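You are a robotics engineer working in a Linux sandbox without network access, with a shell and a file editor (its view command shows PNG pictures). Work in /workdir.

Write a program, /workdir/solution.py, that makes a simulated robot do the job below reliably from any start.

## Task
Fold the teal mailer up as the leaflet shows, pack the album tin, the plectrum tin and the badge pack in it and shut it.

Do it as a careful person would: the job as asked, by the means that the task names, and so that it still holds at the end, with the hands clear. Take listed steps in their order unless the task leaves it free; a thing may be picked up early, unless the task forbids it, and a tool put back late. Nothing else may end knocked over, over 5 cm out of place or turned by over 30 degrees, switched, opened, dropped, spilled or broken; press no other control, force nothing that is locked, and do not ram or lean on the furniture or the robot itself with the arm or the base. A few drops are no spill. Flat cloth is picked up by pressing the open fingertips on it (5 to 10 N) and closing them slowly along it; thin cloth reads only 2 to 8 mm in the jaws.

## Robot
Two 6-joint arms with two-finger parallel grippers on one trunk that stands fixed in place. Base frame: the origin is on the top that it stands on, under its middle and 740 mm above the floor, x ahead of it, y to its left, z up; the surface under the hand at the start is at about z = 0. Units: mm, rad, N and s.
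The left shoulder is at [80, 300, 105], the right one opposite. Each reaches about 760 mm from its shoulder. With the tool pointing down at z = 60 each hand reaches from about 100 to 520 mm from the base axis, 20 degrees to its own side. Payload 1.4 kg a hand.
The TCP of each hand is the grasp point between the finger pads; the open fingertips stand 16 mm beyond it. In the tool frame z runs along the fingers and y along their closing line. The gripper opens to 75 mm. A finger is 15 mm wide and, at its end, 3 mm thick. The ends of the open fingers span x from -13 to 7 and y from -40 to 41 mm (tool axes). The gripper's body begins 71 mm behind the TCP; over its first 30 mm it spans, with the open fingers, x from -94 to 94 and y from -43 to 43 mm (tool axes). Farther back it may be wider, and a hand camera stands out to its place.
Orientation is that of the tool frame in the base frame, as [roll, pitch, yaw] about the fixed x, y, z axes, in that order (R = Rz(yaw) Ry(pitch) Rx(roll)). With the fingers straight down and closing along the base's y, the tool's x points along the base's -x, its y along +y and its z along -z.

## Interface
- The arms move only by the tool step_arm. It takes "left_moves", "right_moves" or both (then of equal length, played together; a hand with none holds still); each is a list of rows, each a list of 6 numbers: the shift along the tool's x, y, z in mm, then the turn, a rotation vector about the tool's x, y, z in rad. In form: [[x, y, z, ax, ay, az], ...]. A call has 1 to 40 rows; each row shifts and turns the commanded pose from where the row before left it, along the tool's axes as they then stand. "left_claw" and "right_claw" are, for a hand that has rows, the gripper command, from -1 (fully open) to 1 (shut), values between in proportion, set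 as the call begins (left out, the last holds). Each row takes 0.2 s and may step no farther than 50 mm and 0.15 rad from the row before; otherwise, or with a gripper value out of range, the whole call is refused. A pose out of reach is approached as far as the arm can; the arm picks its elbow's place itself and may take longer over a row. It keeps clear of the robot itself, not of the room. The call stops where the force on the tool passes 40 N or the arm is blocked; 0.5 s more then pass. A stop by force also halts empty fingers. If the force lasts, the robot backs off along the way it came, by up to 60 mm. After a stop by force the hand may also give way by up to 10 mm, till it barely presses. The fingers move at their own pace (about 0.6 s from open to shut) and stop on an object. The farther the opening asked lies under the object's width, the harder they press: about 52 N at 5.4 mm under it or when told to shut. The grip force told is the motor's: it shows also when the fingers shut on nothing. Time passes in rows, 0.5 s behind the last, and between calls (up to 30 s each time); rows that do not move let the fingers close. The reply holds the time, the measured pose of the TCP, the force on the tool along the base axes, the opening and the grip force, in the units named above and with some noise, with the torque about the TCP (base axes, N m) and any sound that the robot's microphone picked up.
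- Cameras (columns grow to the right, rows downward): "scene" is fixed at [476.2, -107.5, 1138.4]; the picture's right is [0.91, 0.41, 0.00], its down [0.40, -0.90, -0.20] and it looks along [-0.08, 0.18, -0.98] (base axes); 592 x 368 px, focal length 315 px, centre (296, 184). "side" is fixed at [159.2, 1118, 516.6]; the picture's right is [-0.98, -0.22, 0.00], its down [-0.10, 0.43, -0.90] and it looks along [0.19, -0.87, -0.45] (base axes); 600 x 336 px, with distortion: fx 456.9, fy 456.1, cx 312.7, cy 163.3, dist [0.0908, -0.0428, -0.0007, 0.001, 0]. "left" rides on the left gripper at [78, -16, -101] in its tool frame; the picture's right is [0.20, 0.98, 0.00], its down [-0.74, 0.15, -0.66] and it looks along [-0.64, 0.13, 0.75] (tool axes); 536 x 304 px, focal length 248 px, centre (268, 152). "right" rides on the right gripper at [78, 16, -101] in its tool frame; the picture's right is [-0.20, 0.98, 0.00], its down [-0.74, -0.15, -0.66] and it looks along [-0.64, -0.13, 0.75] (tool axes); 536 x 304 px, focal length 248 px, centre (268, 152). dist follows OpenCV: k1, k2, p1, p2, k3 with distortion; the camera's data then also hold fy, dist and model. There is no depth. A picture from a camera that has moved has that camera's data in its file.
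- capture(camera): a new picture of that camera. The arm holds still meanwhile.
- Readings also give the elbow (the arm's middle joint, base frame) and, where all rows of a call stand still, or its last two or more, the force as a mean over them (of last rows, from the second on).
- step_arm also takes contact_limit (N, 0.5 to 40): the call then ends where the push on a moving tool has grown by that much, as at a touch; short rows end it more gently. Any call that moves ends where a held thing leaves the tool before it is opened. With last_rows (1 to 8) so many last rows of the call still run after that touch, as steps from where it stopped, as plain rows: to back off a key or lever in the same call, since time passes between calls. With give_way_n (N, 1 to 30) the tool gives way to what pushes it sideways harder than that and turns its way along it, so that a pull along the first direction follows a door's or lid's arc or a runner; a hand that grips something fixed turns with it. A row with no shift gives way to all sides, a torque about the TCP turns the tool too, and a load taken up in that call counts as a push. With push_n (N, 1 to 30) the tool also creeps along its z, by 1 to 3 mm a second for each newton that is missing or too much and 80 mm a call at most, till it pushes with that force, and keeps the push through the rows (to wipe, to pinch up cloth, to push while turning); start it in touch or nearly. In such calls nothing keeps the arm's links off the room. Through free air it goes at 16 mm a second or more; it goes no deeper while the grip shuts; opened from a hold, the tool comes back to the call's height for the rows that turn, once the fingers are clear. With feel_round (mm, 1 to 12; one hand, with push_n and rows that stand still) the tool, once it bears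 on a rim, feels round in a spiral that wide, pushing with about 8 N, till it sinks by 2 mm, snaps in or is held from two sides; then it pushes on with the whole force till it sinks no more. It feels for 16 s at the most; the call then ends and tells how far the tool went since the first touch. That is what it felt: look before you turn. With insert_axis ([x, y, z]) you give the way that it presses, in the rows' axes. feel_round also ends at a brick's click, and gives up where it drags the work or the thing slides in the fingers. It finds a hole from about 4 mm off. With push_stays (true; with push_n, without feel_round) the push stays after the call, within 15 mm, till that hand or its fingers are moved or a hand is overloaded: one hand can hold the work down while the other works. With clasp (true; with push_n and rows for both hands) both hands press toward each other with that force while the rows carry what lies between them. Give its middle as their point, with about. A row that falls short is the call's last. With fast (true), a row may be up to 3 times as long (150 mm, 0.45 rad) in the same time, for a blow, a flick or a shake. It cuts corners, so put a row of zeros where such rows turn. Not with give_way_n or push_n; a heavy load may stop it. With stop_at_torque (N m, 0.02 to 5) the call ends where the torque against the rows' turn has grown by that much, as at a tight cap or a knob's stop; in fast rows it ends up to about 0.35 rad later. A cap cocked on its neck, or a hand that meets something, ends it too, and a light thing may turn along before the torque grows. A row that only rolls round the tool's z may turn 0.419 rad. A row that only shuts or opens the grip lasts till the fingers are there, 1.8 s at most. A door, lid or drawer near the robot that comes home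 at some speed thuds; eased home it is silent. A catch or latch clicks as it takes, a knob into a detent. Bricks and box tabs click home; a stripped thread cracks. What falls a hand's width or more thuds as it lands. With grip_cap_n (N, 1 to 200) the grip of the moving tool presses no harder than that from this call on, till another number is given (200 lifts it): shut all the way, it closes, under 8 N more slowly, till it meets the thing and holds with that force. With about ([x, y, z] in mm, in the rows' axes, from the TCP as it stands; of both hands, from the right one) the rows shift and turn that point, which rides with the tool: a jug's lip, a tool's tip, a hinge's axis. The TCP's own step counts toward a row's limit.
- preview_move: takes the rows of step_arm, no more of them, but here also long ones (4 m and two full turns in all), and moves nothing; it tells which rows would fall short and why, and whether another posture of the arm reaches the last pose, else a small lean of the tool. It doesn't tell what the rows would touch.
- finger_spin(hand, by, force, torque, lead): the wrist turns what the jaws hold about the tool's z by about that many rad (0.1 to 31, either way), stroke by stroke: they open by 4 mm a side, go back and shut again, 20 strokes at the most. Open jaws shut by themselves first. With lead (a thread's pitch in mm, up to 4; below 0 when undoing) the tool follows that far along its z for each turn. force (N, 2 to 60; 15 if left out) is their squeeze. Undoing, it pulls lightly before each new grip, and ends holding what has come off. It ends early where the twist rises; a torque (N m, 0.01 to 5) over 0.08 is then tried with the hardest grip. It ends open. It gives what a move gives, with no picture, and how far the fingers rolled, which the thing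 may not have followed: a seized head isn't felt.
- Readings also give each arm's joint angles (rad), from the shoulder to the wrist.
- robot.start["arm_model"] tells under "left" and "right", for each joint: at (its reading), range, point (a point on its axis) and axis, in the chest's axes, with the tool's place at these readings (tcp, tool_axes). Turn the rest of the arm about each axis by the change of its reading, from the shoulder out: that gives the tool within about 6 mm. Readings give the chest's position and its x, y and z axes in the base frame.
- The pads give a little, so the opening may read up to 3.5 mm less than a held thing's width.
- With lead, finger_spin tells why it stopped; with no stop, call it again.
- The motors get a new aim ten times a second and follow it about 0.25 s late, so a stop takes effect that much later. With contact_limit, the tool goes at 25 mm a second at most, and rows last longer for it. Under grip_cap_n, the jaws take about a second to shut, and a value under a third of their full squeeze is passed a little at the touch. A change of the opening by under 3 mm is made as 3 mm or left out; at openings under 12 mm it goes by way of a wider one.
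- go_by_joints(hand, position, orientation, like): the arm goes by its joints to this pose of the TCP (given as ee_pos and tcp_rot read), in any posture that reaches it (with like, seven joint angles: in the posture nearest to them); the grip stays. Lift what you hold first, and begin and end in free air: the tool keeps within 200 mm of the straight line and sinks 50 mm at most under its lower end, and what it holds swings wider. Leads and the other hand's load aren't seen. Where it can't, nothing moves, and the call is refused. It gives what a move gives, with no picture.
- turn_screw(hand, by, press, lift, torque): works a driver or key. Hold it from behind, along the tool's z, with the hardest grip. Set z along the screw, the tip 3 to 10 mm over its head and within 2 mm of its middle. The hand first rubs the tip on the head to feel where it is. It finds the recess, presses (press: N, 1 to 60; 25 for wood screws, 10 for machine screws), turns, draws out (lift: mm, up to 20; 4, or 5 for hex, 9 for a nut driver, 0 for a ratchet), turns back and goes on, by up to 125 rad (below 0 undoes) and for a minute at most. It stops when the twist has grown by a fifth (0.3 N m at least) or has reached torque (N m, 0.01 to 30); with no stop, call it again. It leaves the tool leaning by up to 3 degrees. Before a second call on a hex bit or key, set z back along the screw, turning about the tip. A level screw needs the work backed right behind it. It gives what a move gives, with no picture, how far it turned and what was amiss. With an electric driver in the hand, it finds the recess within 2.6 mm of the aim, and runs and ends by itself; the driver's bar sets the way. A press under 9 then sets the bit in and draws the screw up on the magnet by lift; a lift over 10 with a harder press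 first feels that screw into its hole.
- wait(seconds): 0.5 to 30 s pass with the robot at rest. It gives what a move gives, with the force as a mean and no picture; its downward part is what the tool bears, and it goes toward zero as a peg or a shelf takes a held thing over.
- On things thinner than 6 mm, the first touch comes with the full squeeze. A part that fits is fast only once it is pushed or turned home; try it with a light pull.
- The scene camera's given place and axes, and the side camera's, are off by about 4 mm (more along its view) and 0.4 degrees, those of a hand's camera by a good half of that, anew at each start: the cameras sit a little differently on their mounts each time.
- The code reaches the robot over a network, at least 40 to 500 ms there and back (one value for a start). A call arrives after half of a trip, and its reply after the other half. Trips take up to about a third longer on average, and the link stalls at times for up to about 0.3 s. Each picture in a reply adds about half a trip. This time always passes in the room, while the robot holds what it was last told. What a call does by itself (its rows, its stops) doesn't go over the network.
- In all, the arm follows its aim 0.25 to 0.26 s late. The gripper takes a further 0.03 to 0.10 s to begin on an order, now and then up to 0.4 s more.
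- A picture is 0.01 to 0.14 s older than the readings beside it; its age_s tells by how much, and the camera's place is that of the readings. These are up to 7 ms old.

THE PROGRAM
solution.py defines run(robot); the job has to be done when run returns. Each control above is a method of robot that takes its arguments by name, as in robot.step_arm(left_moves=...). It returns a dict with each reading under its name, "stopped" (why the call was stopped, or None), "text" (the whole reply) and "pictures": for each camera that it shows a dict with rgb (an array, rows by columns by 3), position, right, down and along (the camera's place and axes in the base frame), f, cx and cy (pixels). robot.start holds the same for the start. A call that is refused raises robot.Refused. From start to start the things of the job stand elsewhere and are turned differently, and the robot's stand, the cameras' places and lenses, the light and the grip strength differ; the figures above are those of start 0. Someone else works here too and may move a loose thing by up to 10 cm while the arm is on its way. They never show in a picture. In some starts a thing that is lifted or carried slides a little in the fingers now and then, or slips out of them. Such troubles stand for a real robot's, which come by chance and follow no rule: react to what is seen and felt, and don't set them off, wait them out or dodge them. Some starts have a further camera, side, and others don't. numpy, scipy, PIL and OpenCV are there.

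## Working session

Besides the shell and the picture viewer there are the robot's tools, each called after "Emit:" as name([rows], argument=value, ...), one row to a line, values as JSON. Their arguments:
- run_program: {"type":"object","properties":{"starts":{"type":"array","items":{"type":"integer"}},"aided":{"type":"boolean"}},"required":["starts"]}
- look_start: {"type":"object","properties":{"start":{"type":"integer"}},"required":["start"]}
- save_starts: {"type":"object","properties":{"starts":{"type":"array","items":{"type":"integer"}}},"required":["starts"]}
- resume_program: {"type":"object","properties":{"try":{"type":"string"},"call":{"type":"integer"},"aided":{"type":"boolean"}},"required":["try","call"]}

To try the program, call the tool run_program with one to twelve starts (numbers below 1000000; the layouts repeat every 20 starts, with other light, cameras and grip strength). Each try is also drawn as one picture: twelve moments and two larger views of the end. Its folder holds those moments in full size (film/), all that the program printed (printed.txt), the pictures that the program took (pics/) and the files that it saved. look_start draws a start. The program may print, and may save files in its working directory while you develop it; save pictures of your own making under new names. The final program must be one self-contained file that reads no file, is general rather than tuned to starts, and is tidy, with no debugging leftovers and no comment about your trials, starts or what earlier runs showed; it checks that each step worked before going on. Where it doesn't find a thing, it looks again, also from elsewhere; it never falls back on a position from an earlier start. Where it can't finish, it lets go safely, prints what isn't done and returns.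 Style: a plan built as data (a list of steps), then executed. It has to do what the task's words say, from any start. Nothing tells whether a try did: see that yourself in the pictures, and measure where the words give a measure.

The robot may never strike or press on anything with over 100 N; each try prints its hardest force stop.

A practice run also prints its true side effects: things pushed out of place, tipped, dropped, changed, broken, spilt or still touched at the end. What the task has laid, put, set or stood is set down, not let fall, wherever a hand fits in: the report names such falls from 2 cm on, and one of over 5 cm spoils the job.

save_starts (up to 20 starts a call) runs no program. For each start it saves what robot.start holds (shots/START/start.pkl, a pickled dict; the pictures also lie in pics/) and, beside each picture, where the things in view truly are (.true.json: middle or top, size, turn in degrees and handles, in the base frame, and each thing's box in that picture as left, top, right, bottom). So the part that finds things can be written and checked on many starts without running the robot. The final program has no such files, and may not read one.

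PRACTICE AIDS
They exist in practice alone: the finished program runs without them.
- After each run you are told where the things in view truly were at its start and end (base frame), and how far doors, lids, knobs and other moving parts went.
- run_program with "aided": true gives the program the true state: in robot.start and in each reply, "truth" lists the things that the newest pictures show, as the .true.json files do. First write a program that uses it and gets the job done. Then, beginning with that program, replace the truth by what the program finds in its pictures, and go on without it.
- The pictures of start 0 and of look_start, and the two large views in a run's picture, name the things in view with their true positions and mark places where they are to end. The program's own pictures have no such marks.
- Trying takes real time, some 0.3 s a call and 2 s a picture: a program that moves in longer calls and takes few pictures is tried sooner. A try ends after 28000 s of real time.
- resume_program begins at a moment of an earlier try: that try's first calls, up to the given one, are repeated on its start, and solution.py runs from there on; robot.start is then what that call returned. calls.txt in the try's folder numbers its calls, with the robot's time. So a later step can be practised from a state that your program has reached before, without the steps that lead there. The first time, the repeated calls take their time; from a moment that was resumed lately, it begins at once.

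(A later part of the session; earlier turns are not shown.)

```bash
cd /workdir; cat src/e_motion.py
```

```text
# ---------------------------------------------------------------- moving and looking

# The tool is to have these axes and its point (tool frame) is to be at place, pushing with push.
Aim = namedtuple('Aim', 'place axes point push', defaults=(TIP, np.zeros(3)))
# A thing in the hand: its centre and axes in the tool frame, and balls that stand for it.
Held = namedtuple('Held', 'name centre axes balls')
CLEARANCE = 18
SHORT_TABLE = 586              # no more table than this is counted on before its far edge is seen


def fixtures(far):
    """The trunk, the wall at the table's far edge, the furniture behind the robot, and the corner of the leaflet."""
    trunk = Slab([(52 * cs(a)[0], 52 * cs(a)[1]) for a in range(0, 360, 45)], 2400)
    room = [rect(far + 4, 900, -900, 900), [(-70, -900), (-85, -250), (-150, 900), (-600, 0)]]
    solids = [(slab, np.eye(3), np.zeros(3)) for slab in [trunk] + [Slab(outline, 2400) for outline in room]]
    for x, y in ((475, 185), (min(far - 200, 475), 355)):
        solids.append((Slab([(x, 0), (900, 0), (900, 285), (x + 140, 285)], 600), rx(90), (y + 300) * Y))
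    return solids


def upright(camera, forward=0, sideways=0):
    """Fingers down with the camera toward that bearing, then pointed forward, away from the camera, and sideways."""
    return rz(camera + 180) @ ry(180) @ rx(-sideways) @ ry(-forward)


def leaning(toward, tilt, camera):
    """Fingers down with the camera toward that bearing, then pointed by tilt toward a level direction."""
    return turned(np.cross(unit(toward), Z) * np.radians(tilt)) @ upright(camera)


def inward(hand, down, back, roll):
    """Fingers pointing at the mailer from the hand's side, and down and back by these angles.
    At roll 0 the camera is toward the mailer's front, at roll 90 it is below."""
    side = SIDE[hand]
    z = vec(-side * cs(down)[0] * cs(back)[0], cs(down)[0] * cs(back)[1], -cs(down)[1])
    x = vec(-side * cs(back)[1], -cs(back)[0], 0) * cs(roll)[0] + unit(z * z[2] - Z) * cs(roll)[1]
    return np.column_stack([x, np.cross(z, x), z])


class Hand:
    """One arm: what it was last told, and what it holds."""

    def __init__(self, name, start):
        self.name = name
        self.arm = Arm(start['arm_model'][name], vec(*start['chest position']))
        self.drift = np.zeros(6)          # the way each joint last went, -1 to 1
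        self.opening, self.item, self.pinch = start[name + '_gripper_width'], None, None
        self.clicks = 0
        self.take_over(start)
        self.lens = Camera(name, start['pictures'][name])
        (p, R), (place, axes) = self.command, self.lens.told
        self.mount = (place - p) @ R, R.T @ axes
        self.trail = []                   # postures since it was last in free air

    def read_joints(self, readings):
        return np.array(readings[self.name + '_joint angles'])[JOINTS]

    def take_over(self, readings):
        """The robot has made the measured pose its command."""
        self.q, self.load = self.read_joints(readings), np.zeros(6)
        self.command = (np.array(readings[self.name + '_ee_pos'], float),
                        Rotation.from_euler('xyz', readings[self.name + '_tcp_rot']).as_matrix())

    def row(self, q, load, lead):
        """The next row for step_arm. The command goes beyond q by the load's due and, with lead, by the friction's."""
        self.drift = np.clip(self.drift + (q + load - self.q - self.load) / .004, -1, 1)
        self.q, self.load = q, load
        self.trail.append(q)
        beyond = q + load + lead * (FRICTION + BACKLASH) * self.drift
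        (p0, R0), (p, R) = self.command, self.arm.pose(np.clip(beyond, *(self.arm.range + (.02, -.02)).T))
        shift, turn = (p - p0) @ R0, rotvec(R0.T @ R)
        share = 1 / max(1, np.linalg.norm(shift) / 49, np.linalg.norm(turn) / .148)
        self.command = p0 + R0 @ shift * share, R0 @ turned(turn * share)
        return [float(number) for number in np.r_[shift, turn] * share]

    def balls(self, opening=None):
        """Balls for the hand, on the way to a coming opening too, and for what it carries."""
        opening = self.opening if opening is None else opening
        balls = [hand_balls(self.name, width) for width in np.unique(np.linspace(self.opening, opening, 3))]
        return np.vstack(balls + ([self.item.balls] if self.item else []))


class Rig:
    """The robot with all that is known about its work."""

    def __init__(self, robot):
        self.robot, self.readings = robot, robot.start
        self.hands = {name: Hand(name, robot.start) for name in HANDS}
        self.belief = Belief({name: hand.arm for name, hand in self.hands.items()})
        self.items, self.packed = {}, []
        self.far, self.fixtures = None, fixtures(SHORT_TABLE)
        self.dice = np.random.default_rng(0)
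        self.bound(self.stand(View('scene', robot.start['pictures']['scene']), {}))

    # ---- what is known

    def bound(self, view):
        """Notes the table's far edge, if the view shows it."""
        self.far = far_edge(view)
        self.fixtures = fixtures(self.far or SHORT_TABLE)

    def angle(self, crease):
        return self.belief.mean[self.belief.index(crease)]

    def frame(self):
        return self.belief.mean[:3] * (1, 1, 0), rz(self.belief.mean[5])

    def at(self, place, axes, point=TIP, push=(0, 0, 0)):
        """An aim given in the mailer's frame."""
        origin, R = self.frame()
        return Aim(origin + R @ vec(*place), R @ axes, vec(*point), R @ vec(*push))

    def tip(self, hand, point=TIP):
        """Where a point of the tool is in the room."""
        p, R = self.belief.arm(hand).pose(self.hands[hand].read_joints(self.readings))
        return p + R @ point

    def local(self, place):
        origin, R = self.frame()
        return (place - origin) @ R

    def width(self, hand):
        return self.readings[hand + '_gripper_width']

    def balls(self, hand, q=None):
        q = self.hands[hand].read_joints(self.readings) if q is None else q
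        return self.belief.arm(hand).balls(q, self.hands[hand].balls())

    def room(self, hand, opening=None, without=None, table=True):
        """A function that tells for a posture how far the arm is from everything.
        The other arm counts twice: where it truly is, and where the robot, which keeps clear of it, takes it to be."""
        arm, own, other = self.belief.arm(hand), self.hands[hand].balls(opening), self.hands[OTHER[hand]]
        items = [item.slab() for name, item in self.items.items() if name != without]
        solids = Solids([slab for slab in self.belief.mailer().slabs if table or slab[1][2, 2] < .99] + items + self.fixtures)
        (true, other_radii), (told, _) = self.balls(other.name), other.arm.balls(other.q + other.load, other.balls())

        def clearance(q):
            centres, radii = arm.balls(q, own)
            count, upper = len(own), slice(len(own), len(own) + 4)
            between = (cdist(centres, true) - radii[:, None] - other_radii).min() - 5
            if between < 70:
                between = min(between, (cdist(self.hands[hand].arm.balls(q, own)[0], told) - radii[:, None] - other_radii).min() - 12)
            return min((solids.distance(centres) - radii).min(), (centres[:, 2] - radii).min() if table else np.inf, between,
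                       (cdist(centres[:count], centres[upper]) - radii[:count, None] - radii[upper]).min() - 5,
                       (apart(centres[:count], arm.base + 45 * Z) - radii[:count] - 60).min())
        return clearance

    # ---- moving

    def play(self, tracks, opening=None, cap=None, rest=0, lead=True):
        """Sends each hand's postures, given as (joint angles, allowance for the load).
        It goes on, a few times, after a row that falls short or card that slides in the fingers."""
        count = max(map(len, tracks.values())) + rest
        tracks = {self.hands[hand]: (track + [track[-1]] * count)[:count] for hand, track in tracks.items()}
        options = {} if cap is None else {'grip_cap_n': cap}
        if opening is not None:
            for hand in tracks:
                options[hand.name + '_claw'], hand.opening = float(1 - 2 * min(opening, OPEN) / OPEN), opening
        first, patience = 0, 3
        while first < count:
            moves = {hand.name + '_moves': [hand.row(q, load, lead) for q, load in track[first:first + 40]]
                     for hand, track in tracks.items()}
            self.readings = self.robot.step_arm(**moves, **options)
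            text, stopped = self.readings['text'], self.readings['stopped']
            for hand in tracks:
                hand.clicks += sum(line.count('click') for line in text.splitlines() if line.startswith('heard'))
            if not stopped and 'out of reach' not in text:
                first += 40
                continue
            for hand in tracks:
                hand.take_over(self.readings)
            if stopped and 'held thing' in stopped and any(hand.item for hand in tracks):
                raise Slip(stopped)
            row, patience = re.search(r'row (\d+)', text), patience - 1
            if stopped and 'held thing' not in stopped or not row or not patience:
                raise Trouble(stopped or 'the arm fell short')
            first = min(first + int(row[1]), count - 1)

    def track(self, hand, aims, step):
        """Postures along straight lines through the aims."""
        arm, q, load, track = self.belief.arm(hand), self.hands[hand].q, self.hands[hand].load, []
        for aim in aims:
            (p0, R0), load0, p1 = arm.pose(q), load, aim.place - aim.axes @ aim.point
            q1, miss = arm.solve(p1, aim.axes, q)
            if miss > 15:
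                raise Trouble(f'the {hand} hand cannot reach {aim.place.round()}')
            load = aim.push @ arm.jacobian(q1, aim.place)[:3] / 1000 / STIFFNESS
            (a, A), (b, B) = arm.pose(q + load0), arm.pose(q1 + load)
            count = int(max(apart(a, b) / step, np.linalg.norm(rotvec(A.T @ B)) / .12)) + 1
            turn = rotvec(R0.T @ aim.axes)
            for share in np.arange(1, count + 1) / count:
                q = arm.solve(p0 + (p1 - p0) * share, R0 @ turned(turn * share), q)[0]
                track.append((q, load0 + (load - load0) * share))
        return track

    def move(self, hand, aims, step=15, **options):
        self.play({hand: self.track(hand, aims, step)}, **options)

    def move_both(self, aims, step=15, **options):
        self.play({hand: self.track(hand, aims[hand], step) for hand in HANDS}, **options)

    def grip(self, hand, opening, cap=200, rows=3):
        self.play({hand: [(self.hands[hand].q, self.hands[hand].load)] * rows}, opening, cap)

    def posture(self, hand, aim):
        arm, place = self.belief.arm(hand), aim.place - aim.axes @ aim.point
        return min(arm.solve(place, aim.axes, self.hands[hand].q, 15), arm.posture(place, aim.axes),
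                   key=lambda found: round(found[1]))

    def route(self, hand, goal, opening):
        """Postures that lead to the goal through free air: two random trees are grown till they meet."""
        clearance, arm, start = self.room(hand, opening), self.hands[hand].arm, self.hands[hand].q
        ends = [(q, clearance(q)) for q in (start, goal)]

        def span(a, b):
            return np.linalg.norm((a - b) * LEVERS)

        def free(a, b):
            shares = self.dice.permutation(np.linspace(0, 1, int(span(a, b) / 12) + 2)[1:])
            return all(clearance(q) > min(CLEARANCE, *(room - 3 + .12 * span(q, end) for end, room in ends))
                       for q in a + shares[:, None] * (b - a))
        trees, path = ([[start]], [[goal]]), [start, goal] if free(start, goal) else None
        for count in range(2500):
            if path:
                break
            mine, theirs = trees[count % 2], trees[1 - count % 2]
            branch = mine[self.dice.integers(len(mine))]
            q = branch[-1] + self.dice.normal(size=6) * self.dice.uniform(10, 70) / LEVERS
            if arm.margin(q) > .08 and abs(q[4] - np.pi / 2) < 1.3 and free(branch[-1], q):
                mine.append(branch + [q])
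                nearest = min(theirs, key=lambda other: span(other[-1], q))
                if free(q, nearest[-1]):
                    path = (mine[-1] + nearest[::-1])[::1 if count % 2 == 0 else -1]
        if not path:
            raise Trouble(f'the {hand} hand finds no free way')
        short = [start]
        while len(path) > 1:
            path = path[next(i for i in range(len(path) - 1, 0, -1) if i == 1 or free(path[0], path[i])):]
            short.append(path[0])
        return short

    def journey(self, hand, goal, opening=None):
        """Goes to a posture through free air."""
        other = self.hands[OTHER[hand]]
        if self.room(hand, opening)(goal) < 4 and not (other.pinch or other.item or other.load.any()):
            self.go_home(other.name)
        if self.room(hand, opening)(goal) < -4:
            raise Trouble(f'there is no room for the {hand} hand')
        arm, path, track = self.hands[hand].arm, self.route(hand, goal, opening), []
        for a, b in zip(path, path[1:]):
            poses = [arm.pose(q) for q in np.linspace(a, b, 7)]
            pace = max(max(apart(p, p1) / 34, np.linalg.norm(rotvec(R.T @ R1)) / .13)
                       for (p, R), (p1, R1) in zip(poses, poses[1:]))
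            track += [(q, np.zeros(6)) for q in np.linspace(a, b, int(6 * pace) + 2)[1:]]
            track += track[-1:]
        clearance = self.room(hand, opening)
        if opening not in (None, self.hands[hand].opening) and clearance(path[0]) < 8:
            clear = next((i for i, (q, _) in enumerate(track) if clearance(q) > 12), len(track) - 1)
            self.play({hand: track[:clear + 1]})
            track = track[clear:]
        self.play({hand: track}, opening)
        self.hands[hand].trail = [goal]

    def travel(self, hand, aim, opening=None):
        goal, miss = self.posture(hand, aim)
        if miss > 15:
            raise Trouble(f'the {hand} hand cannot reach {aim.place.round()}')
        self.journey(hand, goal, opening)

    def go_home(self, hand):
        home = Aim(vec(265, -443 * SIDE[hand], 150), upright(180 - 35 * SIDE[hand], 10))
        self.travel(hand, home, None if self.hands[hand].item else OPEN)

    def back_out(self, hand):
        """Goes back the way it came until it is clear."""
        trail, clearance, track = self.hands[hand].trail, self.room(hand), []
        if clearance(self.hands[hand].q) < 8 or self.hands[hand].load.any():
            nearest = min(range(len(trail)), key=lambda i: apart(trail[i], self.hands[hand].q) - i * 1e-4, default=-1)
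            for q in trail[:nearest + 1][::-1]:
                track.append((q, np.zeros(6)))
                if clearance(q) > 12:
                    break
        if track:
            self.play({hand: track})

    # ---- looking

    def stand(self, camera, postures):
        """Tells a camera how the arms stand."""
        centres, radii = zip(*(self.balls(hand, postures.get(hand)) for hand in HANDS))
        camera.balls = np.vstack(centres), np.concatenate(radii)
        if camera.name in HANDS:
            hand = self.hands[camera.name]
            q = postures.get(camera.name, hand.read_joints(self.readings))
            camera.joints = q, q - BACKLASH * hand.drift
        self.belief.aim(camera, self.belief.mean)
        return camera

    def picture(self, name):
        return self.stand(View(name, self.robot.capture(camera=name)['pictures'][name]), {})

    def vantage(self, hand, target, wanted, clear=25):
        """Goes to where the hand's camera will tell most about the wanted entries of the belief."""
        own, arm, clearance, choices = self.hands[hand], self.belief.arm(hand), self.room(hand), []
        balls, homeward = own.balls(), np.degrees(np.arctan2(*(arm.base - target)[1::-1]))
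        for _ in range(400):
            R = upright(homeward + self.dice.uniform(-100, 100), self.dice.uniform(-20, 55), self.dice.uniform(-30, 30))
            sight = R @ own.mount[1] @ unit([self.dice.uniform(-.5, .5), self.dice.uniform(-.45, -.1), 1])
            place = target - sight * self.dice.uniform(170, 360) - R @ own.mount[0]
            if (place[2] + balls[:, :3] @ R[2] - balls[:, 3]).min() < clear or apart(place, arm.base) > 640:
                continue
            q, miss = arm.posture(place, R)
            if miss < 1 and arm.margin(q) > .2 and abs(q[4] - np.pi / 2) < 1.2 and clearance(q) > clear:
                camera, (p, R) = copy.copy(own.lens), own.arm.pose(q)
                camera.told = p + R @ own.mount[0], R @ own.mount[1]
                gain = self.belief.gain(self.stand(camera, {hand: q}), wanted)
                choices.append((gain - np.linalg.norm((q - own.q) * LEVERS) / 1000, q))
                if len(choices) == 20:
                    break
        if not choices:
            raise Trouble(f'the {hand} hand finds no place to look from')
        self.journey(hand, max(choices, key=lambda choice: choice[0])[1])

    def glance(self, hand, watch=None):
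        """Looks from where the hand is and from above. Seeks the mailer anew if it is not where it was."""
        views = [self.picture(hand), self.picture('scene')]
        if self.belief.absorb(views, watch):
            return True
        before = self.belief.mean.copy(), self.belief.cov.copy()
        self.belief.search(views[1], 130, 42)
        if self.belief.absorb(views, watch):
            return True
        self.belief.mean, self.belief.cov = before
        return False

    def inspect(self, hand, watch=None, slip=3):
        """Finds the mailer and the angles of the watched creases, within the range given for each.
        An angle that is not as expected has to be seen twice. Creases that don't fit the pictures are watched too."""
        belief, needed = self.belief, set(watch or ())
        watch, guesses = dict(watch or {}), {crease: [self.angle(crease)] for crease in CREASES}
        belief.loosen(slip)
        for count in range(6):
            belief.expect({crease: guesses[crease][-1] for crease in watch}, 10)
            if count:
                panels = [belief.mailer().slabs[list(PANELS).index(name)] for name in watch or ['floor']]
                target = np.mean([R @ panel.corners.mean(0) + t for panel, R, t in panels], 0)
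                self.vantage(hand, target, [0, 1, 5] + [belief.index(crease) for crease in watch])
            fitted = self.glance(hand, watch)
            for crease in filter(belief.sure_of, list(watch) if fitted else ()):
                if np.abs(np.subtract(guesses[crease], self.angle(crease))).min() < 9:
                    del watch[crease]
                guesses[crease].append(self.angle(crease))
            for crease in belief.misfits() if count < 3 else ():
                watch.setdefault(crease, (max(self.angle(crease) - 90, -50), min(self.angle(crease) + 40, 120)))
            if fitted and not (watch if count < 3 else needed & set(watch)):
                return belief.expect({crease: guesses[crease][-1] for crease in watch}, 6)
        raise Trouble('the cameras do not make out the ' + ' and the '.join(watch or ['mailer']))

    def approach(self, hand, opening, *where):
        """Travels to a pose in the mailer's frame and makes sure that the mailer is still there."""
        for _ in range(3):
            aim = self.at(*where)
            self.travel(hand, aim, opening)
            self.inspect(hand, slip=1)
            if apart(self.tip(hand, aim.point), self.at(*where).place) < 12:
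                return
        raise Trouble('the mailer does not stay put')
```

```bash
cd /workdir; cat src/a_geom.py src/b_arm.py; cat dev.py; cat L
```

```text
"""Folds the teal mailer up as its leaflet shows, packs the three things in it and shuts it.

The cameras fit a model of the mailer, a tree of stiff panels, to the edges that they see; the same
fit finds out by how much the arms' readings are off. All handling is laid out in the mailer's own
frame. PLAN, at the end, lists the steps. Each step looks at what it did and is tried again if need be.
Lengths are in mm, forces in N and angles in degrees, but those of joints in rad.
"""
import copy
import itertools
import re
from collections import namedtuple

import cv2
import numpy as np
from scipy.linalg import block_diag
from scipy.spatial.distance import cdist
from scipy.spatial.transform import Rotation

X, Y, Z = np.eye(3)
HANDS = ('left', 'right')
SIDE = {'left': -1, 'right': 1}
OTHER = {'left': 'right', 'right': 'left'}


class Trouble(Exception):
    """Something did not go as it should."""


class Slip(Trouble):
    """What the hand carried has left it."""


# ---------------------------------------------------------------- small geometry

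def vec(*a):
    return np.array(a, float)


def unit(v):
    return np.asarray(v, float) / np.linalg.norm(v)


def cs(deg):
    return np.cos(np.radians(deg)), np.sin(np.radians(deg))


def wrap(deg):
    return (deg + 180) % 360 - 180


def turned(rotvec):
    return cv2.Rodrigues(np.asarray(rotvec, float))[0]


def rotvec(R):
    return Rotation.from_matrix(R).as_rotvec()


def rx(deg):
    return turned(X * np.radians(deg))


def ry(deg):
    return turned(Y * np.radians(deg))


def rz(deg):
    return turned(Z * np.radians(deg))


def squared_up(M):
    U, _, V = np.linalg.svd(M)
    return U @ V


def apart(a, b):
    return np.linalg.norm(np.subtract(a, b), axis=-1)


def rect(x0, x1, y0, y1):
    return [(x0, y0), (x1, y0), (x1, y1), (x0, y1)]


class Slab:
    """A convex outline in its own plane z = 0, given a thickness."""

    def __init__(self, outline, thickness):
        corners = np.array([(x, y, 0) for x, y in outline], float)
        if cv2.contourArea(corners[:, :2].astype(np.float32), True) < 0:
            corners = corners[::-1]
        self.corners = corners
        self.sides = np.roll(corners, -1, 0) - corners
        self.outward = np.array([unit(np.cross(side, Z)) for side in self.sides])
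        self.limits = (self.outward * corners).sum(1)
        padded = np.arange(10) % len(corners)
        self.face_normals = np.vstack([Z, -Z, self.outward[padded]])
        self.face_limits = np.r_[thickness / 2, thickness / 2, self.limits[padded]]


class Solids:
    """Slabs placed in the room, each given as (slab, rotation, shift)."""

    def __init__(self, placed):
        self.normals = np.array([slab.face_normals @ R.T for slab, R, _ in placed])
        self.limits = np.array([slab.face_limits + slab.face_normals @ R.T @ t for slab, R, t in placed])

    def along_normals(self, vectors):
        return (vectors @ self.normals.reshape(-1, 3).T).reshape(len(vectors), *self.limits.shape)

    def distance(self, points):
        beyond = self.along_normals(points) - self.limits
        return np.hypot(np.maximum(beyond[..., :2].max(2), 0), np.maximum(beyond[..., 2:].max(2), 0)).min(1)

    def first_hit(self, eye, rays):
        """How far along each ray the nearest slab begins."""
        rate = self.along_normals(rays) + 1e-12
        reach = (self.limits - self.normals @ eye) / rate
        enter, leave = np.where(rate < 0, reach, 0).max(2), np.where(rate > 0, reach, np.inf).min(2)
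        return np.where(enter < leave, enter, np.inf).min(1)


# ---------------------------------------------------------------- the mailer
# Mailer frame: origin under the middle of its floor, X to its right, Y toward the lid, Z up.

CARD = 3


def panel_table():
    """name: (parent, a point on the crease, the way from the crease into the panel, flat outline)"""
    ear = [(95, 62.5), (148, 62.5), (148, 114), (125, 127), (95, 129)]
    wing = [(87, 135), (100, 136), (117, 144), (134, 160), (150, 181), (150, 216), (87, 239)]
    tuck = [(-81, 246.6), (81, 246.6), (81, 298), (76, 308), (66, 313), (-66, 313), (-76, 308), (-81, 298)]
    table = {'floor': (None, (0, 0), (0, 1), rect(-98.3, 98.3, -59, 59)),
             'front': ('floor', (0, -59), (0, -1), rect(-95, 95, -131.5, -59)),
             'back': ('floor', (0, 59), (0, 1), rect(-95, 95, 59, 131.8)),
             'lid': ('back', (0, 131.8), (0, 1), rect(-87, 87, 131.8, 246.6)),
             'tuck': ('lid', (0, 246.6), (0, 1), tuck)}
    for hand, s in SIDE.items():
        for name, parent, outline in (('front ear', 'front', [(x, -y) for x, y in ear]), ('back ear', 'back', ear),
                                      ('wing', 'lid', wing), ('outer', 'floor', rect(98.3, 171.3, -59, 59)),
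                                      ('top', hand + ' outer', rect(171.3, 178, -57, 57)),
                                      ('inner', hand + ' top', [(178, -56), (249, -53), (249, 53), (178, 56)])):
            table[hand + ' ' + name] = (parent, (s * outline[0][0], 0), (s, 0), [(s * x, y) for x, y in outline])
    return table


class Panel(Slab):
    """One stiff piece of card, with points along its edges for the cameras to look for."""

    def __init__(self, name, table):
        self.parent, crease, away, outline = table[name]
        super().__init__(outline, CARD)
        self.crease, self.away = vec(*crease, 0), vec(*away, 0)
        self.axis = np.cross(self.away, Z)
        self.length = ((self.corners - self.crease) @ self.away).max()
        creases = [vec(*c, 0) for n, (parent, c, _, _) in table.items() if parent and name in (n, parent)]
        rows = []
        for corner, side, out, limit in zip(self.corners, self.sides, self.outward, self.limits):
            is_cut = not any(abs(out @ c - limit) < .1 and abs(out @ unit(c)) > .999 for c in creases)
            count = int(np.linalg.norm(side) / 6)
            rows += [(*(corner + side * (i + .5) / count), *out, is_cut) for i in range(count)]
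        rows = np.array(rows)
        self.points, self.normals, self.cut = rows[:, :3], rows[:, 3:6], rows[:, 6] > 0
        self.hangs_on = []
        while table[name][0]:
            self.hangs_on.append(name)
            name = table[name][0]


PANELS = {name: Panel(name, panel_table()) for name in panel_table()}
CREASES = list(PANELS)[1:]
SWUNG = np.array([[name in panel.hangs_on for name in CREASES] for panel in PANELS.values()])


class Mailer:
    """Where the mailer lies and the angle of each crease; frames take each flat panel to its place."""

    def __init__(self, place, axes, angles):
        self.place, self.axes, self.angles = place, axes, angles
        self.frames = {'floor': (axes, place + axes @ Z * CARD / 2)}
        for name in CREASES:
            panel = PANELS[name]
            R, t = self.frames[panel.parent]
            fold = turned(panel.axis * np.radians(angles[name]))
            self.frames[name] = (R @ fold, t + R @ (panel.crease - fold @ panel.crease))
        self.slabs = [(PANELS[name], R, t) for name, (R, t) in self.frames.items()]

    @property
    def yaw(self):
        return np.degrees(np.arctan2(self.axes[1, 0], self.axes[0, 0]))

    def folded(self, angles):
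        return Mailer(self.place, self.axes, self.angles | angles)

    def moved(self, shift, turn=0):
        return Mailer(self.place + shift, rz(turn) @ self.axes, self.angles)


# ---------------------------------------------------------------- arm kinematics

JOINTS = [0, 1, 3, 4, 5, 6]
STIFFNESS = vec(80, 80, 80, 10, 10, 10)                   # N m / rad
FRICTION = np.radians([.2, .63, .48, .46, .46, .36])      # by so much a joint stops short of its aim
BACKLASH = np.radians([.16, .02, 0, .04, .06, .05])       # and by so much more than it reads
LEVERS = vec(400, 400, 300, 200, 200, 100)                # about how far a rad of each joint moves the hand
TIP = vec(0, 0, 16)
OPEN = 75


def hand_balls(hand, opening):
    """Balls (x, y, z, radius) in the tool frame that stand for the fingers, the palm and the camera."""
    balls = []
    for height, flare, radius in ((3, 5, 3.5), (11, 10, 4.5), (20, 16, 5.5), (31, 23, 7), (44, 31, 9), (60, 44, 12)):
        for x in np.linspace(9 - radius, -flare, 2 + height // 18):
            balls += [(x, s * (opening / 2 + radius - 2), 16 - height, radius) for s in (-1, 1)]
    balls += [(x, y, -74, 19) for x in (-78, -53, -28, -4) for y in (-29, 0, 29)]
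    balls += [(-42, 0, z, 34) for z in (-110, -145, -180)] + [(-76, 0, -100, 22)]
    return np.array(balls + [(x, 16 * SIDE[hand] * x / 84, -112, r) for x, r in ((10, 14), (40, 12), (84, 23))])


class Arm:
    def __init__(self, model, chest):
        self.zero = np.array(model['at'])[JOINTS]
        self.range = np.array(model['range'])[JOINTS]
        self.points = np.array(model['point'])[JOINTS] + chest
        self.axes = np.array([unit(model['axis'][i]) for i in JOINTS])
        self.tcp = np.array(model['tcp']) + chest
        self.tool = squared_up(np.array(model['tool_axes']).T)
        self.base = self.points[0] * (1, 1, 0)

    def off_by(self, errors):
        """The same arm with its six joints' zeros, its base's place and its base's axes off."""
        arm, turn = copy.copy(self), turned(errors[9:12])
        arm.zero, arm.axes, arm.tool = self.zero - errors[:6], self.axes @ turn.T, turn @ self.tool
        arm.points, arm.tcp = ((p - self.base) @ turn.T + self.base + errors[6:9] for p in (self.points, self.tcp))
        return arm

    def chain(self, q):
        """The tool's place and axes, and each joint's point and axis."""
        R, t, points, axes = np.eye(3), np.zeros(3), [], []
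        for point, axis, change in zip(self.points, self.axes, q - self.zero):
            points.append(R @ point + t)
            axes.append(R @ axis)
            step = turned(axis * change)
            t, R = t + R @ (point - step @ point), R @ step
        return R @ self.tcp + t, R @ self.tool, np.array(points), np.array(axes)

    def pose(self, q):
        return self.chain(q)[:2]

    def jacobian(self, q, point):
        _, _, points, axes = self.chain(q)
        return np.vstack([np.cross(axes, point - points).T, axes.T])

    def solve(self, place, R, q, rounds=40):
        """Joint angles for a pose, sought from q on, and by how many mm they miss it."""
        low, high = self.range[:, 0] + .02, self.range[:, 1] - .02
        for _ in range(rounds):
            p0, R0, points, axes = self.chain(q)
            error = np.concatenate([place - p0, 200 * cv2.Rodrigues(R @ R0.T)[0][:, 0]])
            if np.abs(error).max() < .1:
                break
            J = np.vstack([np.cross(axes, p0 - points).T, 200 * axes.T])
            step = J.T @ np.linalg.solve(J @ J.T + 25 * np.eye(6), error)
            q = np.clip(q + step * min(1, .5 / np.abs(step).max()), low, high)
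        return q, np.linalg.norm(error)

    def posture(self, place, R):
        """Joint angles for a pose, in the usual posture."""
        bearing = np.arctan2(*(place - self.base)[1::-1])
        camera = np.radians(wrap(np.degrees(np.arctan2(R[1, 0], R[0, 0]) - bearing) + 180))
        tries = []
        for roll in (np.clip(camera, -1.5, 1.5), -np.clip(camera, -1.5, 1.5), 0):
            tries.append(self.solve(place, R, np.r_[-bearing, self.zero[1:5], roll], 25))
            if tries[-1][1] < .5:
                break
        return min(tries, key=lambda found: found[1])

    def margin(self, q):
        return min((q - self.range[:, 0]).min(), (self.range[:, 1] - q).min())

    def balls(self, q, hand):
        """The hand's balls in the room, followed by twelve along the links."""
        p, R, joints, _ = self.chain(q)
        spine = np.array([a + (b - a) * f for a, b in (joints[1:3], joints[2:4]) for f in (0, .2, .4, .6, .8)])
        centres = np.vstack([p + hand[:, :3] @ R.T, spine, joints[3:5]])
        return centres, np.concatenate([hand[:, 3], np.full(12, 44.)])
"""dev harness: logs truth beside belief, saves state at step starts, resumes."""
import os
os.environ['OMP_NUM_THREADS']=os.environ['OPENBLAS_NUM_THREADS']='1'
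import sys,glob,time,traceback,inspect as _insp
import core
from dbg import *
cv2.setNumThreads(1)
try:
    import threadpoolctl; threadpoolctl.threadpool_limits(1)
except Exception: pass
class Spy:
    def __init__(s,robot): s.r=robot; s.start=robot.start; s.n=0; s.true=None; s.T={}; s.t=robot.start['t']; s.f=open('log.txt','a',buffering=1); s.rig=None; s.Refused=robot.Refused; s.lastang={}; s.take(robot.start)
    def take(s,r):
        s.t=r.get('t',s.t)
        if 'truth' in r:
            s.true=true_mailer(r['truth'],s.true); s.T.update({t['name']:t for t in r['truth']})
    def log(s,*a): print(s.n,*a,file=s.f)
    def angs(s,changed=True):
        if s.true is None: return ''
        A={k:round(v) for k,v in s.true.angles.items()}; o=' '.join(f'{SHORT[k]}={v}' for k,v in A.items() if (abs(v-s.lastang.get(k,0))>=2 if changed else abs(v)>1))
        pose=(*s.true.place.round(),round(s.true.yaw))
        if not changed or np.abs(np.subtract(pose,s.lastang.get('pose',(0,0,0,0)))).max()>=2: o+=' @%d,%d,%d,%d'%pose; s.lastang['pose']=pose
        s.lastang.update({k:v for k,v in A.items() if abs(v-s.lastang.get(k,0))>=2}); return o
    def where(s):
        return '>'.join(f.function for f in _insp.stack(0)[::-1] if f.filename.endswith('core.py') and f.function not in ('perform','play','move','go','both','move_both','journey','push','<lambda>','glance','picture'))
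    def step_arm(s,**k):
        r=s.r.step_arm(**k); s.n+=1; s.take(r); rig=s.rig; o=''
        for h in HANDS:
            if h+'_moves' in k:
                H=rig.hands[h]; A=rig.belief.arm(h); p,R=A.pose(H.read_joints(r)); p1,R1=A.pose(H.q); M=rig.frame()[1]
                f=lambda v:','.join('%.0f'%x for x in v)
                o+=f" {h[0]}[{f(rig.local(p+R@TIP))}] e[{f((p+R@TIP-p1-R1@TIP)@M)}] F[{f(np.array(r[h+'_wrist_force'])@M)}]"+(f" w{r[h+'_gripper_width']:.1f}" if h+'_claw' in k else '')
        g=cmd_gap(rig)
        if g<15: o+=' GAP%.0f'%g
        o+=near(rig,{h:len(k[h+'_moves']) for h in HANDS if h+'_moves' in k})
        ex=[l for l in r['text'].split('\n') if not l.startswith(('t:','left_','right_','chest','left joints','right joints'))]
        s.log(s.where().split('>',1)[-1][-34:],o,s.angs(),*ex); return r
    def capture(s,**k):
        r=s.r.capture(**k); s.n+=1; s.take(r); return r
    def __getattr__(s,n):
        def f(**k): r=getattr(s.r,n)(**k); s.n+=1; s.take(r); return r
        return f
_absorb=Belief.absorb; SPY=None
def absorb(self,views,watch):
    pre=(self.mean.copy(),self.cov.copy()); t0=time.process_time(); ok=_absorb(self,views,watch); s=SPY; m=self.mailer(); o=''
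    if s.true is not None:
        o='d[%.0f,%.0f,%.1f]'%(*(m.place-s.true.place)[:2],wrap(m.yaw-s.true.yaw))
        o+=''.join(f" {SHORT[k]}:{m.angles[k]:.0f}/{s.true.angles[k]:.0f}"+('(%d,%d/%d%s)'%(*(self.tally@SWUNG[:,CREASES.index(k)]).ravel()[[0,2,3]],'' if self.sure_of(k) else '?') if k in (watch or {}) else '') for k in CREASES if k in (watch or {}) or abs(m.angles[k]-s.true.angles[k])>5)
    s.log('  LOOK' if ok else '  MISFIT',views[0].name,o,*['~'+SHORT[k] for k in self.misfits()])
    os.makedirs('looks',exist_ok=True)
    with open(f'looks/{s.n}.pkl','wb') as f: pickle.dump(dict(views=[{k:v for k,v in x.__dict__.items() if k not in ('excess','teal','covered')} for x in views],watch=watch,pre=pre,post=self.mean.copy(),true=s.true,arms=self.arms,ok=ok),f)
    return ok
Belief.absorb=absorb
def go(robot,src=None,until=None,plan=None,tries=1):
    global SPY
    core.TRIES=tries
    spy=SPY=Spy(robot); first=0; plan=plan or core.PLAN; saves=[]
    if robot.start['t']>0:
        cands=[x for r in ([src] if isinstance(src,str) else src) for f in glob.glob(f'/workdir/runs/{r}*/states.pkl') for x in pickle.load(open(f,'rb'))]
        x=min(cands,key=lambda x:abs(x['t']-robot.start['t'])+np.abs(np.subtract(x['rig']['readings']['left_joint angles'],robot.start['left_joint angles'])).sum()*10)
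        rig=Rig.__new__(Rig); rig.__dict__.update(x['rig']); rig.robot=spy; spy.n=x['n']; spy.true=x['true']; spy.T=x['T']; first=[x['what'].startswith(p[0]) and (p[0]==x['what'] or 'tuck' in p[0]) for p in plan].index(True); [H.__dict__.setdefault('clicks',0) for H in rig.hands.values()]
    else: rig=Rig(spy)
    spy.rig=rig; summary=[]
    core.print=lambda *a:(spy.log('!!',*a),summary.append('!%d %s'%(spy.n,' '.join(map(str,a)).split(': ',1)[-1])))
    try:
        for step in plan[first:]:
            spy.n+=0
            saves.append(copy.deepcopy(dict(what=step[0],n=spy.n,t=spy.t,true=spy.true,T=spy.T,rig={k:(v if k!='readings' else {a:b for a,b in v.items() if a!='pictures'}) for k,v in rig.__dict__.items() if k!='robot'})))
            pickle.dump(saves,open('states.pkl','wb'))
            spy.log('##',step[0],'t=%.0f'%spy.t,spy.angs(False),*(['far',rig.far] if 'aside' in step[0] else []),time.strftime('%H:%M'))
            if step[0]==until: break
            if not perform(rig,*step): summary.append('FAILED '+step[0]); break
    except Exception:
        spy.log(traceback.format_exc()); summary.append(traceback.format_exc()[-420:])
    spy.log('## END t=%.0f cpu=%.0f'%(spy.t,time.process_time()),spy.angs(False))
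    print('\n'.join(x[:110] if x[0]=='!' else x for x in summary[-4:])); print(spy.n,spy.angs(False))
def explain(rig,hand,q,opening=None):
    arm,own=rig.belief.arm(hand),rig.hands[hand].balls(opening); c,r=arm.balls(q,own); o,orr=rig.balls(OTHER[hand]); n=len(own)
    D={k:(Solids([s]).distance(c)-r).min() for k,s in [*zip(PANELS,rig.belief.mailer().slabs),*((k,i.slab()) for k,i in rig.items.items()),*zip(('pole','wall','behind','leaflet','leaflet2'),rig.fixtures)]}
    D.update(table=(c[:,2]-r).min(),other=(cdist(c,o)-r[:,None]-orr).min()-5,upper=(cdist(c[:n],c[n:n+4])-r[:n,None]-r[n:n+4]).min(),column=(apart(c[:n],arm.base+45*Z)-r[:n]-60).min())
    return {k:round(v) for k,v in sorted(D.items(),key=lambda x:x[1])[:2]}
def cmd_gap(rig):
    B=[]
    for h in HANDS:
        H=rig.hands[h]; B.append(H.arm.balls(H.arm.solve(*H.command,H.q)[0],hand_balls(h,H.opening)))
    return (cdist(B[0][0],B[1][0])-B[0][1][:,None]-B[1][1]).min()
def part(i,n): return ('fin' if i<n-19 else 'palm' if i<n-7 else 'wrist' if i<n-3 else 'cam') if i<n else 'upper' if i<n+5 else 'fore' if i<n+10 else 'J%d'%(i-n-6)
def near(rig,moved):
    best={}; n=len(hand_balls('left',0))
    for j in range(1,max(moved.values())+1):
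        B={h:rig.belief.arm(h).balls(rig.hands[h].trail[-j] if h in moved and len(rig.hands[h].trail)>=j else rig.hands[h].q,hand_balls(h,rig.hands[h].opening)) for h in HANDS}
        def note(k,D,f):
            i=np.unravel_index(D.argmin(),D.shape)
            if D[i]<best.get(k,(10,))[0]: best[k]=(D[i],f(*i))
        note('o',cdist(B['left'][0],B['right'][0])-B['left'][1][:,None]-B['right'][1],lambda a,b:'l%s-r%s'%(part(a,n),part(b,n)))
        for h in moved:
            c,r=B[h]; note(h+'s',cdist(c[:n],c[n:n+4])-r[:n,None]-r[n:n+4],lambda a,b:h[0]+part(a,n)+'-own')
            for name,f in zip(('pole','wall','behind','leaf','leaf'),rig.fixtures): note(h+name,Solids([f]).distance(c)-r,lambda a:h[0]+part(a,n)+'-'+name)
            note(h+'tab',c[n-19:,2]-r[n-19:],lambda a:h[0]+part(a+n-19,n)+'-table')
    return ''.join(' NEAR:%s%.0f'%(w,d) for d,w in best.values())
_journey=Rig.journey
def journey(rig,hand,goal,opening=None):
    e=explain(rig,hand,goal,opening)
    if min(e.values())<8: SPY.log('   TIGHT',hand,e,rig.belief.arm(hand).pose(goal)[0].round())
    return _journey(rig,hand,goal,opening)
Rig.journey=journey

_stroke=core.stroke
def stroke(rig,clasp,turn,axes):
    SPY.log('   STROKE',[c[:2].tolist() for c,o in clasp],round(turn),[core.course(rig,c,turn)[[0,-1],:2].round().tolist() for c,o in clasp])
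    return _stroke(rig,clasp,turn,axes)
core.stroke=stroke
#!/bin/bash
# L run[_startN] [from-call] [to-call] : compact log
f=$(ls -d /workdir/runs/$1 /workdir/runs/$1_* 2>/dev/null|head -1)/log.txt
awk -v a=${2:-0} -v b=${3:-99999} '($1+0>=a && $1+0<=b) || $1+0==0 && a==0' $f | grep -vE "${SKIP:-vantage  |go_home>travel}" | sed -E 's/[a-z_>]*>([a-z_]+>[a-z_]+) /\1 /; s/-0([],])/0\1/g' | cut -c1-${W:-230}
```

```bash
cd /workdir; W=200 ./L 060_start26 470 540; echo; W=200 ./L 060_start31 500 520
```

```text
470 set_down>grip  r[1,7,25] e[1,-1,0] F[-1,1,2] w60.0 
471 pack  r[0,-37,115] e[0,-2,-2] F[1,0,-2] 
471 ## pack the badge pack t=895 F=89 B=89 L=-2 T=18 lFE=90 lBE=90 lO=90 lW=80 lI=100 rFE=90 rBE=90 rO=90 rW=80 rI=99 @325,-13,0,-90 10:52
473   LOOK right d[-3,-4,-0.2]
475 locate>travel  r[383,-90,133] e[0,1,3] F[2,4,4] w74.9 
477 take_aim>travel  r[403,-40,78] e[0,1,4] F[1,2,1] w74.9 
479 pick  r[402,-44,5] e[0,0,1] F[0,0,3] w64.9 
480 pick>grip  r[403,-44,5] e[1,0,1] F[-1,0,2] w42.1 
481 pick  r[401,-46,47] e[0,-2,1] F[-1,0,-2] 
482 approach>travel  r[-8,-44,163] e[0,1,-1] F[2,-2,-2] 
483 approach>travel  r[1,-27,115] e[1,0,-1] F[4,-3,-2] 
485   LOOK right d[-3,-4,-0.2]
486 set_down  r[1,7,40] e[1,0,0] F[-1,0,2] 
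487 set_down>grip  r[1,7,39] e[1,0,0] F[0,0,1] w57.1 
488 pack  r[1,-36,115] e[0,-1,-2] F[1,1,-2] 
488 ## fold the left wing t=927 F=89 B=89 L=-2 T=18 lFE=90 lBE=90 lO=90 lW=80 lI=100 rFE=90 rBE=90 rO=90 rW=80 rI=99 @325,-13,0,-90 10:53
489 approach>travel  r[47,-58,106] e[0,1,1] F[-2,2,1] w49.1 
491   LOOK right d[-3,-5,0.0]
492 hold_front>pinch_front  r[47,-59,46] e[0,0,0] F[-1,2,3] 
493 pinch_front>grip  r[48,-58,45] e[1,1,0] F[-1,-1,1] w2.5 
494 approach>travel  l[-179,135,144] e[8,4,14] F[0,0,2] w75.0 
496   LOOK left d[-3,-5,-0.8]
497 approach>travel  l[-179,136,142] e[8,4,12] F[0,-2,0] w75.0 
499   LOOK left d[-2,-5,-0.8]
500 approach>travel  l[-179,137,143] e[9,5,13] F[0,1,2] w75.0 
502   LOOK left d[-2,-5,-0.7]
502 !! Trying to fold the left wing: the mailer does not stay put.
503 let_go>grip  r[47,-59,45] e[0,1,0] F[0,0,1] w49.1 
504 let_go  r[49,-59,105] e[2,1,0] F[2,-2,-4] 
505 approach>travel  r[49,-59,106] e[2,0,0] F[1,-1,-2] w49.1 
507   LOOK right d[-2,-5,-0.8]
508 hold_front>pinch_front  r[48,-59,46] e[1,0,0] F[0,2,3] 
509 pinch_front>grip  r[48,-58,46] e[1,1,0] F[0,0,2] w2.5 
510 approach>travel  l[-179,136,142] e[8,5,12] F[-1,0,0] w75.0 
512   LOOK left d[-3,-4,-0.8]
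513 approach>travel  l[-180,136,142] e[8,5,12] F[0,1,0] w75.0 
515   LOOK left d[-3,-4,-0.8]
516 approach>travel  l[-179,136,142] e[8,5,12] F[0,-1,0] w75.0 
518   LOOK left d[-3,-4,-0.8]
518 !! Trying to fold the left wing: the mailer does not stay put.
518 ## END t=958 cpu=84 F=90 B=89 T=18 lFE=90 lBE=90 lO=90 lW=80 lI=100 rFE=90 rBE=90 rO=90 rW=80 rI=99 @326,-13,0,-89

500 approach>travel  r[47,-57,106] e[0,1,1] F[-2,2,1] w49.0 
502   LOOK right d[-2,-3,0.2]
503 hold_front>pinch_front  r[46,-57,45] e[-1,2,0] F[1,0,2] 
504 pinch_front>grip  r[46,-57,45] e[-1,2,-1] F[1,-1,2] w2.4 
505 approach>travel  l[-182,139,148] e[5,8,18] F[0,-2,1] w74.8  @328,-16,0,-91
507   LOOK left d[-3,-2,-0.2]
508 approach>travel  l[-182,136,144] e[5,5,14] F[1,-3,-1] w74.8 
510   LOOK left d[-3,-2,-0.5]
511 approach>travel  l[-183,137,143] e[5,5,13] F[1,-4,-1] w74.8 
513   LOOK left d[-2,-2,-0.7]
513 !! Trying to fold the left wing: the mailer does not stay put.
514 let_go>grip  r[48,-57,45] e[-1,2,-1] F[1,-1,2] w49.0 
515 let_go  r[49,-57,104] e[0,2,-1] F[-2,0,-3] 
516 approach>travel  r[47,-54,107] e[0,3,1] F[2,-1,-2] w49.0 
518   LOOK right d[-3,-2,-0.6]
519 hold_front>pinch_front  r[46,-57,45] e[-1,1,0] F[0,0,2] 
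520 pinch_front>grip  r[46,-57,43] e[-1,1,-2] F[0,1,2] w2.4 
```

```bash
cd /workdir; W=200 ./L 060_start29 | tail -25; echo; grep -E "STROKE|##|!!" runs/060_start23/log.txt | cut -c1-200; grep -E "stroke.* @" runs/060_start23/log.txt | sed -E 's/.* (@[^ ]*).*/\1/' | tr '\n' ' '
```

```text
426    TIGHT right {'tuck': 6, 'front': 36} [292. -71. 132.]
427 approach>travel  r[2,-14,117] e[1,0,-1] F[-2,1,2] 
429   LOOK right d[-1,-3,-0.4]
430 set_down  r[2,21,42] e[1,0,1] F[-1,0,2] L=-3 @322,-64,1,-87
431 set_down>grip  r[2,21,41] e[2,0,0] F[0,-1,2] w57.1 
432 pack  r[-1,-22,117] e[-1,0,0] F[0,2,-2] L=-1 T=16 @324,-64,0,-87
432 ## fold the left wing t=792 F=89 B=89 T=16 lFE=90 lBE=90 lWg=-7 lO=90 lW=80 lI=99 rFE=90 rBE=90 rO=90 rW=79 rI=100 @324,-64,0,-87 10:52
433 approach>travel  r[47,-59,107] e[0,1,1] F[-1,3,1] w49.0 
435   LOOK right d[-9,-5,1.5]
436 hold_front>pinch_front  r[47,-58,46] e[0,0,0] F[1,1,2] 
437 pinch_front>grip  r[47,-57,44] e[0,1,-2] F[1,-1,1] w2.4  @319,-63,0,-87
438 approach>travel  l[-187,133,128] e[1,2,-2] F[-1,0,1] w74.9 
440   LOOK left d[-2,-6,1.2]
441 fold_left_wing  l[-54,64,123] e[-1,-3,-7] F[-3,-3,0] F=91 lWg=138
442 fold_left_wing  l[-58,60,124] e[0,-4,-6] F[-1,2,0] w6.5 lWg=172
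443 let_go>grip  r[47,-59,43] e[0,1,-3] F[0,0,1] w49.2  @320,-64,0,-85
444 let_go  r[48,-61,106] e[1,-1,0] F[0,-2,-4] 
444 ## fold the right wing t=815 F=91 B=89 T=16 lFE=90 lBE=90 lWg=172 lO=90 lW=80 lI=99 rFE=90 rBE=90 rO=90 rW=79 rI=100 @321,-64,0,-85 10:53
445 approach>travel  r[176,92,135] e[-2,0,1] F[1,2,1] w0.0 
447   LOOK right d[-3,-3,0.4]
447 !! Trying to fold the right wing: the right hand cannot reach [ 425. -189.  134.].
448 approach>travel  r[176,91,134] e[-2,-1,0] F[-2,-3,-2] w0.0 
450   LOOK right d[-2,-3,-0.5]
450 !! Trying to fold the right wing: the right hand cannot reach [ 425. -188.  134.].
450 ## END t=824 cpu=86 F=91 B=90 T=16 lFE=90 lBE=90 lWg=172 lO=90 lW=80 lI=99 rFE=90 rBE=90 rO=90 rW=79 rI=100 @322,-64,0,-84

0 ## find the mailer t=0  @217,71,0,-27 10:22
3 ## line the cameras up t=4  @217,71,0,-27 10:22
17 ## find the far edge of the table t=48  @217,71,0,-27 10:24
17 ## lay the things aside t=48  @217,71,0,-27 far 758.0 10:24
53 ## slide the mailer into place t=107  @217,71,0,-27 10:25
53    STROKE [[-81.0, 241.0], [148.0, -59.0]] 0 [[[259.0, 326.0], [356.0, 150.0]], [[327.0, -45.0], [424.0, -221.0]]]
64    STROKE [[-81.0, 241.0], [148.0, -59.0]] 28 [[[356.0, 170.0], [261.0, 134.0]], [[417.0, -202.0], [490.0, -166.0]]]
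75    STROKE [[-148.0, 59.0], [148.0, -59.0]] 4 [[[204.0, -23.0], [194.0, -48.0]], [[491.0, -161.0], [490.0, -166.0]]]
86    STROKE [[-148.0, 59.0], [148.0, -59.0]] 4 [[[204.0, -23.0], [194.0, -48.0]], [[491.0, -161.0], [490.0, -166.0]]]
97    STROKE [[-148.0, 59.0], [148.0, -59.0]] 4 [[[204.0, -23.0], [194.0, -48.0]], [[491.0, -161.0], [490.0, -166.0]]]
108    STROKE [[-148.0, 59.0], [148.0, -59.0]] 4 [[[204.0, -23.0], [194.0, -48.0]], [[491.0, -161.0], [490.0, -166.0]]]
119    STROKE [[-148.0, 59.0], [148.0, -59.0]] 4 [[[204.0, -23.0], [194.0, -48.0]], [[491.0, -161.0], [490.0, -166.0]]]
130    STROKE [[-148.0, 59.0], [148.0, -59.0]] 4 [[[204.0, -23.0], [194.0, -48.0]], [[491.0, -161.0], [490.0, -166.0]]]
141    STROKE [[-148.0, 59.0], [148.0, -59.0]] 4 [[[204.0, -23.0], [194.0, -48.0]], [[491.0, -161.0], [490.0, -166.0]]]
152    STROKE [[-148.0, 59.0], [148.0, -59.0]] 4 [[[204.0, -23.0], [194.0, -48.0]], [[491.0, -162.0], [490.0, -166.0]]]
163    STROKE [[-148.0, 59.0], [148.0, -59.0]] 4 [[[204.0, -23.0], [194.0, -48.0]], [[491.0, -162.0], [490.0, -166.0]]]
174    STROKE [[-148.0, 59.0], [148.0, -59.0]] 4 [[[204.0, -23.0], [194.0, -48.0]], [[491.0, -162.0], [490.0, -166.0]]]
185    STROKE [[-148.0, 59.0], [148.0, -59.0]] 4 [[[204.0, -23.0], [194.0, -48.0]], [[491.0, -162.0], [490.0, -166.0]]]
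196    STROKE [[-148.0, 59.0], [148.0, -59.0]] 4 [[[204.0, -23.0], [194.0, -48.0]], [[491.0, -161.0], [490.0, -166.0]]]
207 !! Trying to slide the mailer into place: the mailer does not follow the fingers.
207    STROKE [[-148.0, 59.0], [148.0, -59.0]] 4 [[[204.0, -23.0], [194.0, -48.0]], [[491.0, -162.0], [490.0, -166.0]]]
218    STROKE [[-148.0, 59.0], [148.0, -59.0]] 4 [[[204.0, -23.0], [194.0, -48.0]], [[491.0, -162.0], [490.0, -166.0]]]
229    STROKE [[-148.0, 59.0], [148.0, -59.0]] 4 [[[204.0, -23.0], [194.0, -48.0]], [[491.0, -162.0], [490.0, -166.0]]]
240    STROKE [[-148.0, 59.0], [148.0, -59.0]] 4 [[[204.0, -23.0], [194.0, -48.0]], [[491.0, -162.0], [490.0, -166.0]]]
251    STROKE [[-148.0, 59.0], [148.0, -59.0]] 4 [[[204.0, -23.0], [194.0, -48.0]], [[491.0, -162.0], [490.0, -166.0]]]
262    STROKE [[-148.0, 59.0], [148.0, -59.0]] 4 [[[204.0, -24.0], [194.0, -48.0]], [[491.0, -162.0], [490.0, -166.0]]]
273    STROKE [[-148.0, 59.0], [148.0, -59.0]] 4 [[[204.0, -23.0], [194.0, -48.0]], [[491.0, -162.0], [490.0, -166.0]]]
284    STROKE [[-148.0, 59.0], [148.0, -59.0]] 4 [[[204.0, -23.0], [194.0, -48.0]], [[491.0, -162.0], [490.0, -166.0]]]
295    STROKE [[-148.0, 59.0], [148.0, -59.0]] 4 [[[204.0, -24.0], [194.0, -48.0]], [[491.0, -162.0], [490.0, -166.0]]]
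306    STROKE [[-148.0, 59.0], [148.0, -59.0]] 4 [[[204.0, -24.0], [194.0, -48.0]], [[491.0, -162.0], [490.0, -166.0]]]
317    STROKE [[-148.0, 59.0], [148.0, -59.0]] 4 [[[204.0, -24.0], [194.0, -48.0]], [[491.0, -162.0], [490.0, -166.0]]]
328    STROKE [[-148.0, 59.0], [148.0, -59.0]] 4 [[[204.0, -23.0], [194.0, -48.0]], [[491.0, -162.0], [490.0, -166.0]]]
339    STROKE [[-148.0, 59.0], [148.0, -59.0]] 4 [[[204.0, -24.0], [194.0, -48.0]], [[491.0, -162.0], [490.0, -166.0]]]
350    STROKE [[-148.0, 59.0], [148.0, -59.0]] 4 [[[204.0, -23.0], [194.0, -48.0]], [[491.0, -162.0], [490.0, -166.0]]]
361 !! Trying to slide the mailer into place: the mailer does not follow the fingers.
361 ## END t=410 cpu=36  @341,-95,0,-5
@308,-92,0,-31 @308,-84,0,-29 @343,-98,0,-5 @341,-95,0,-5 
```

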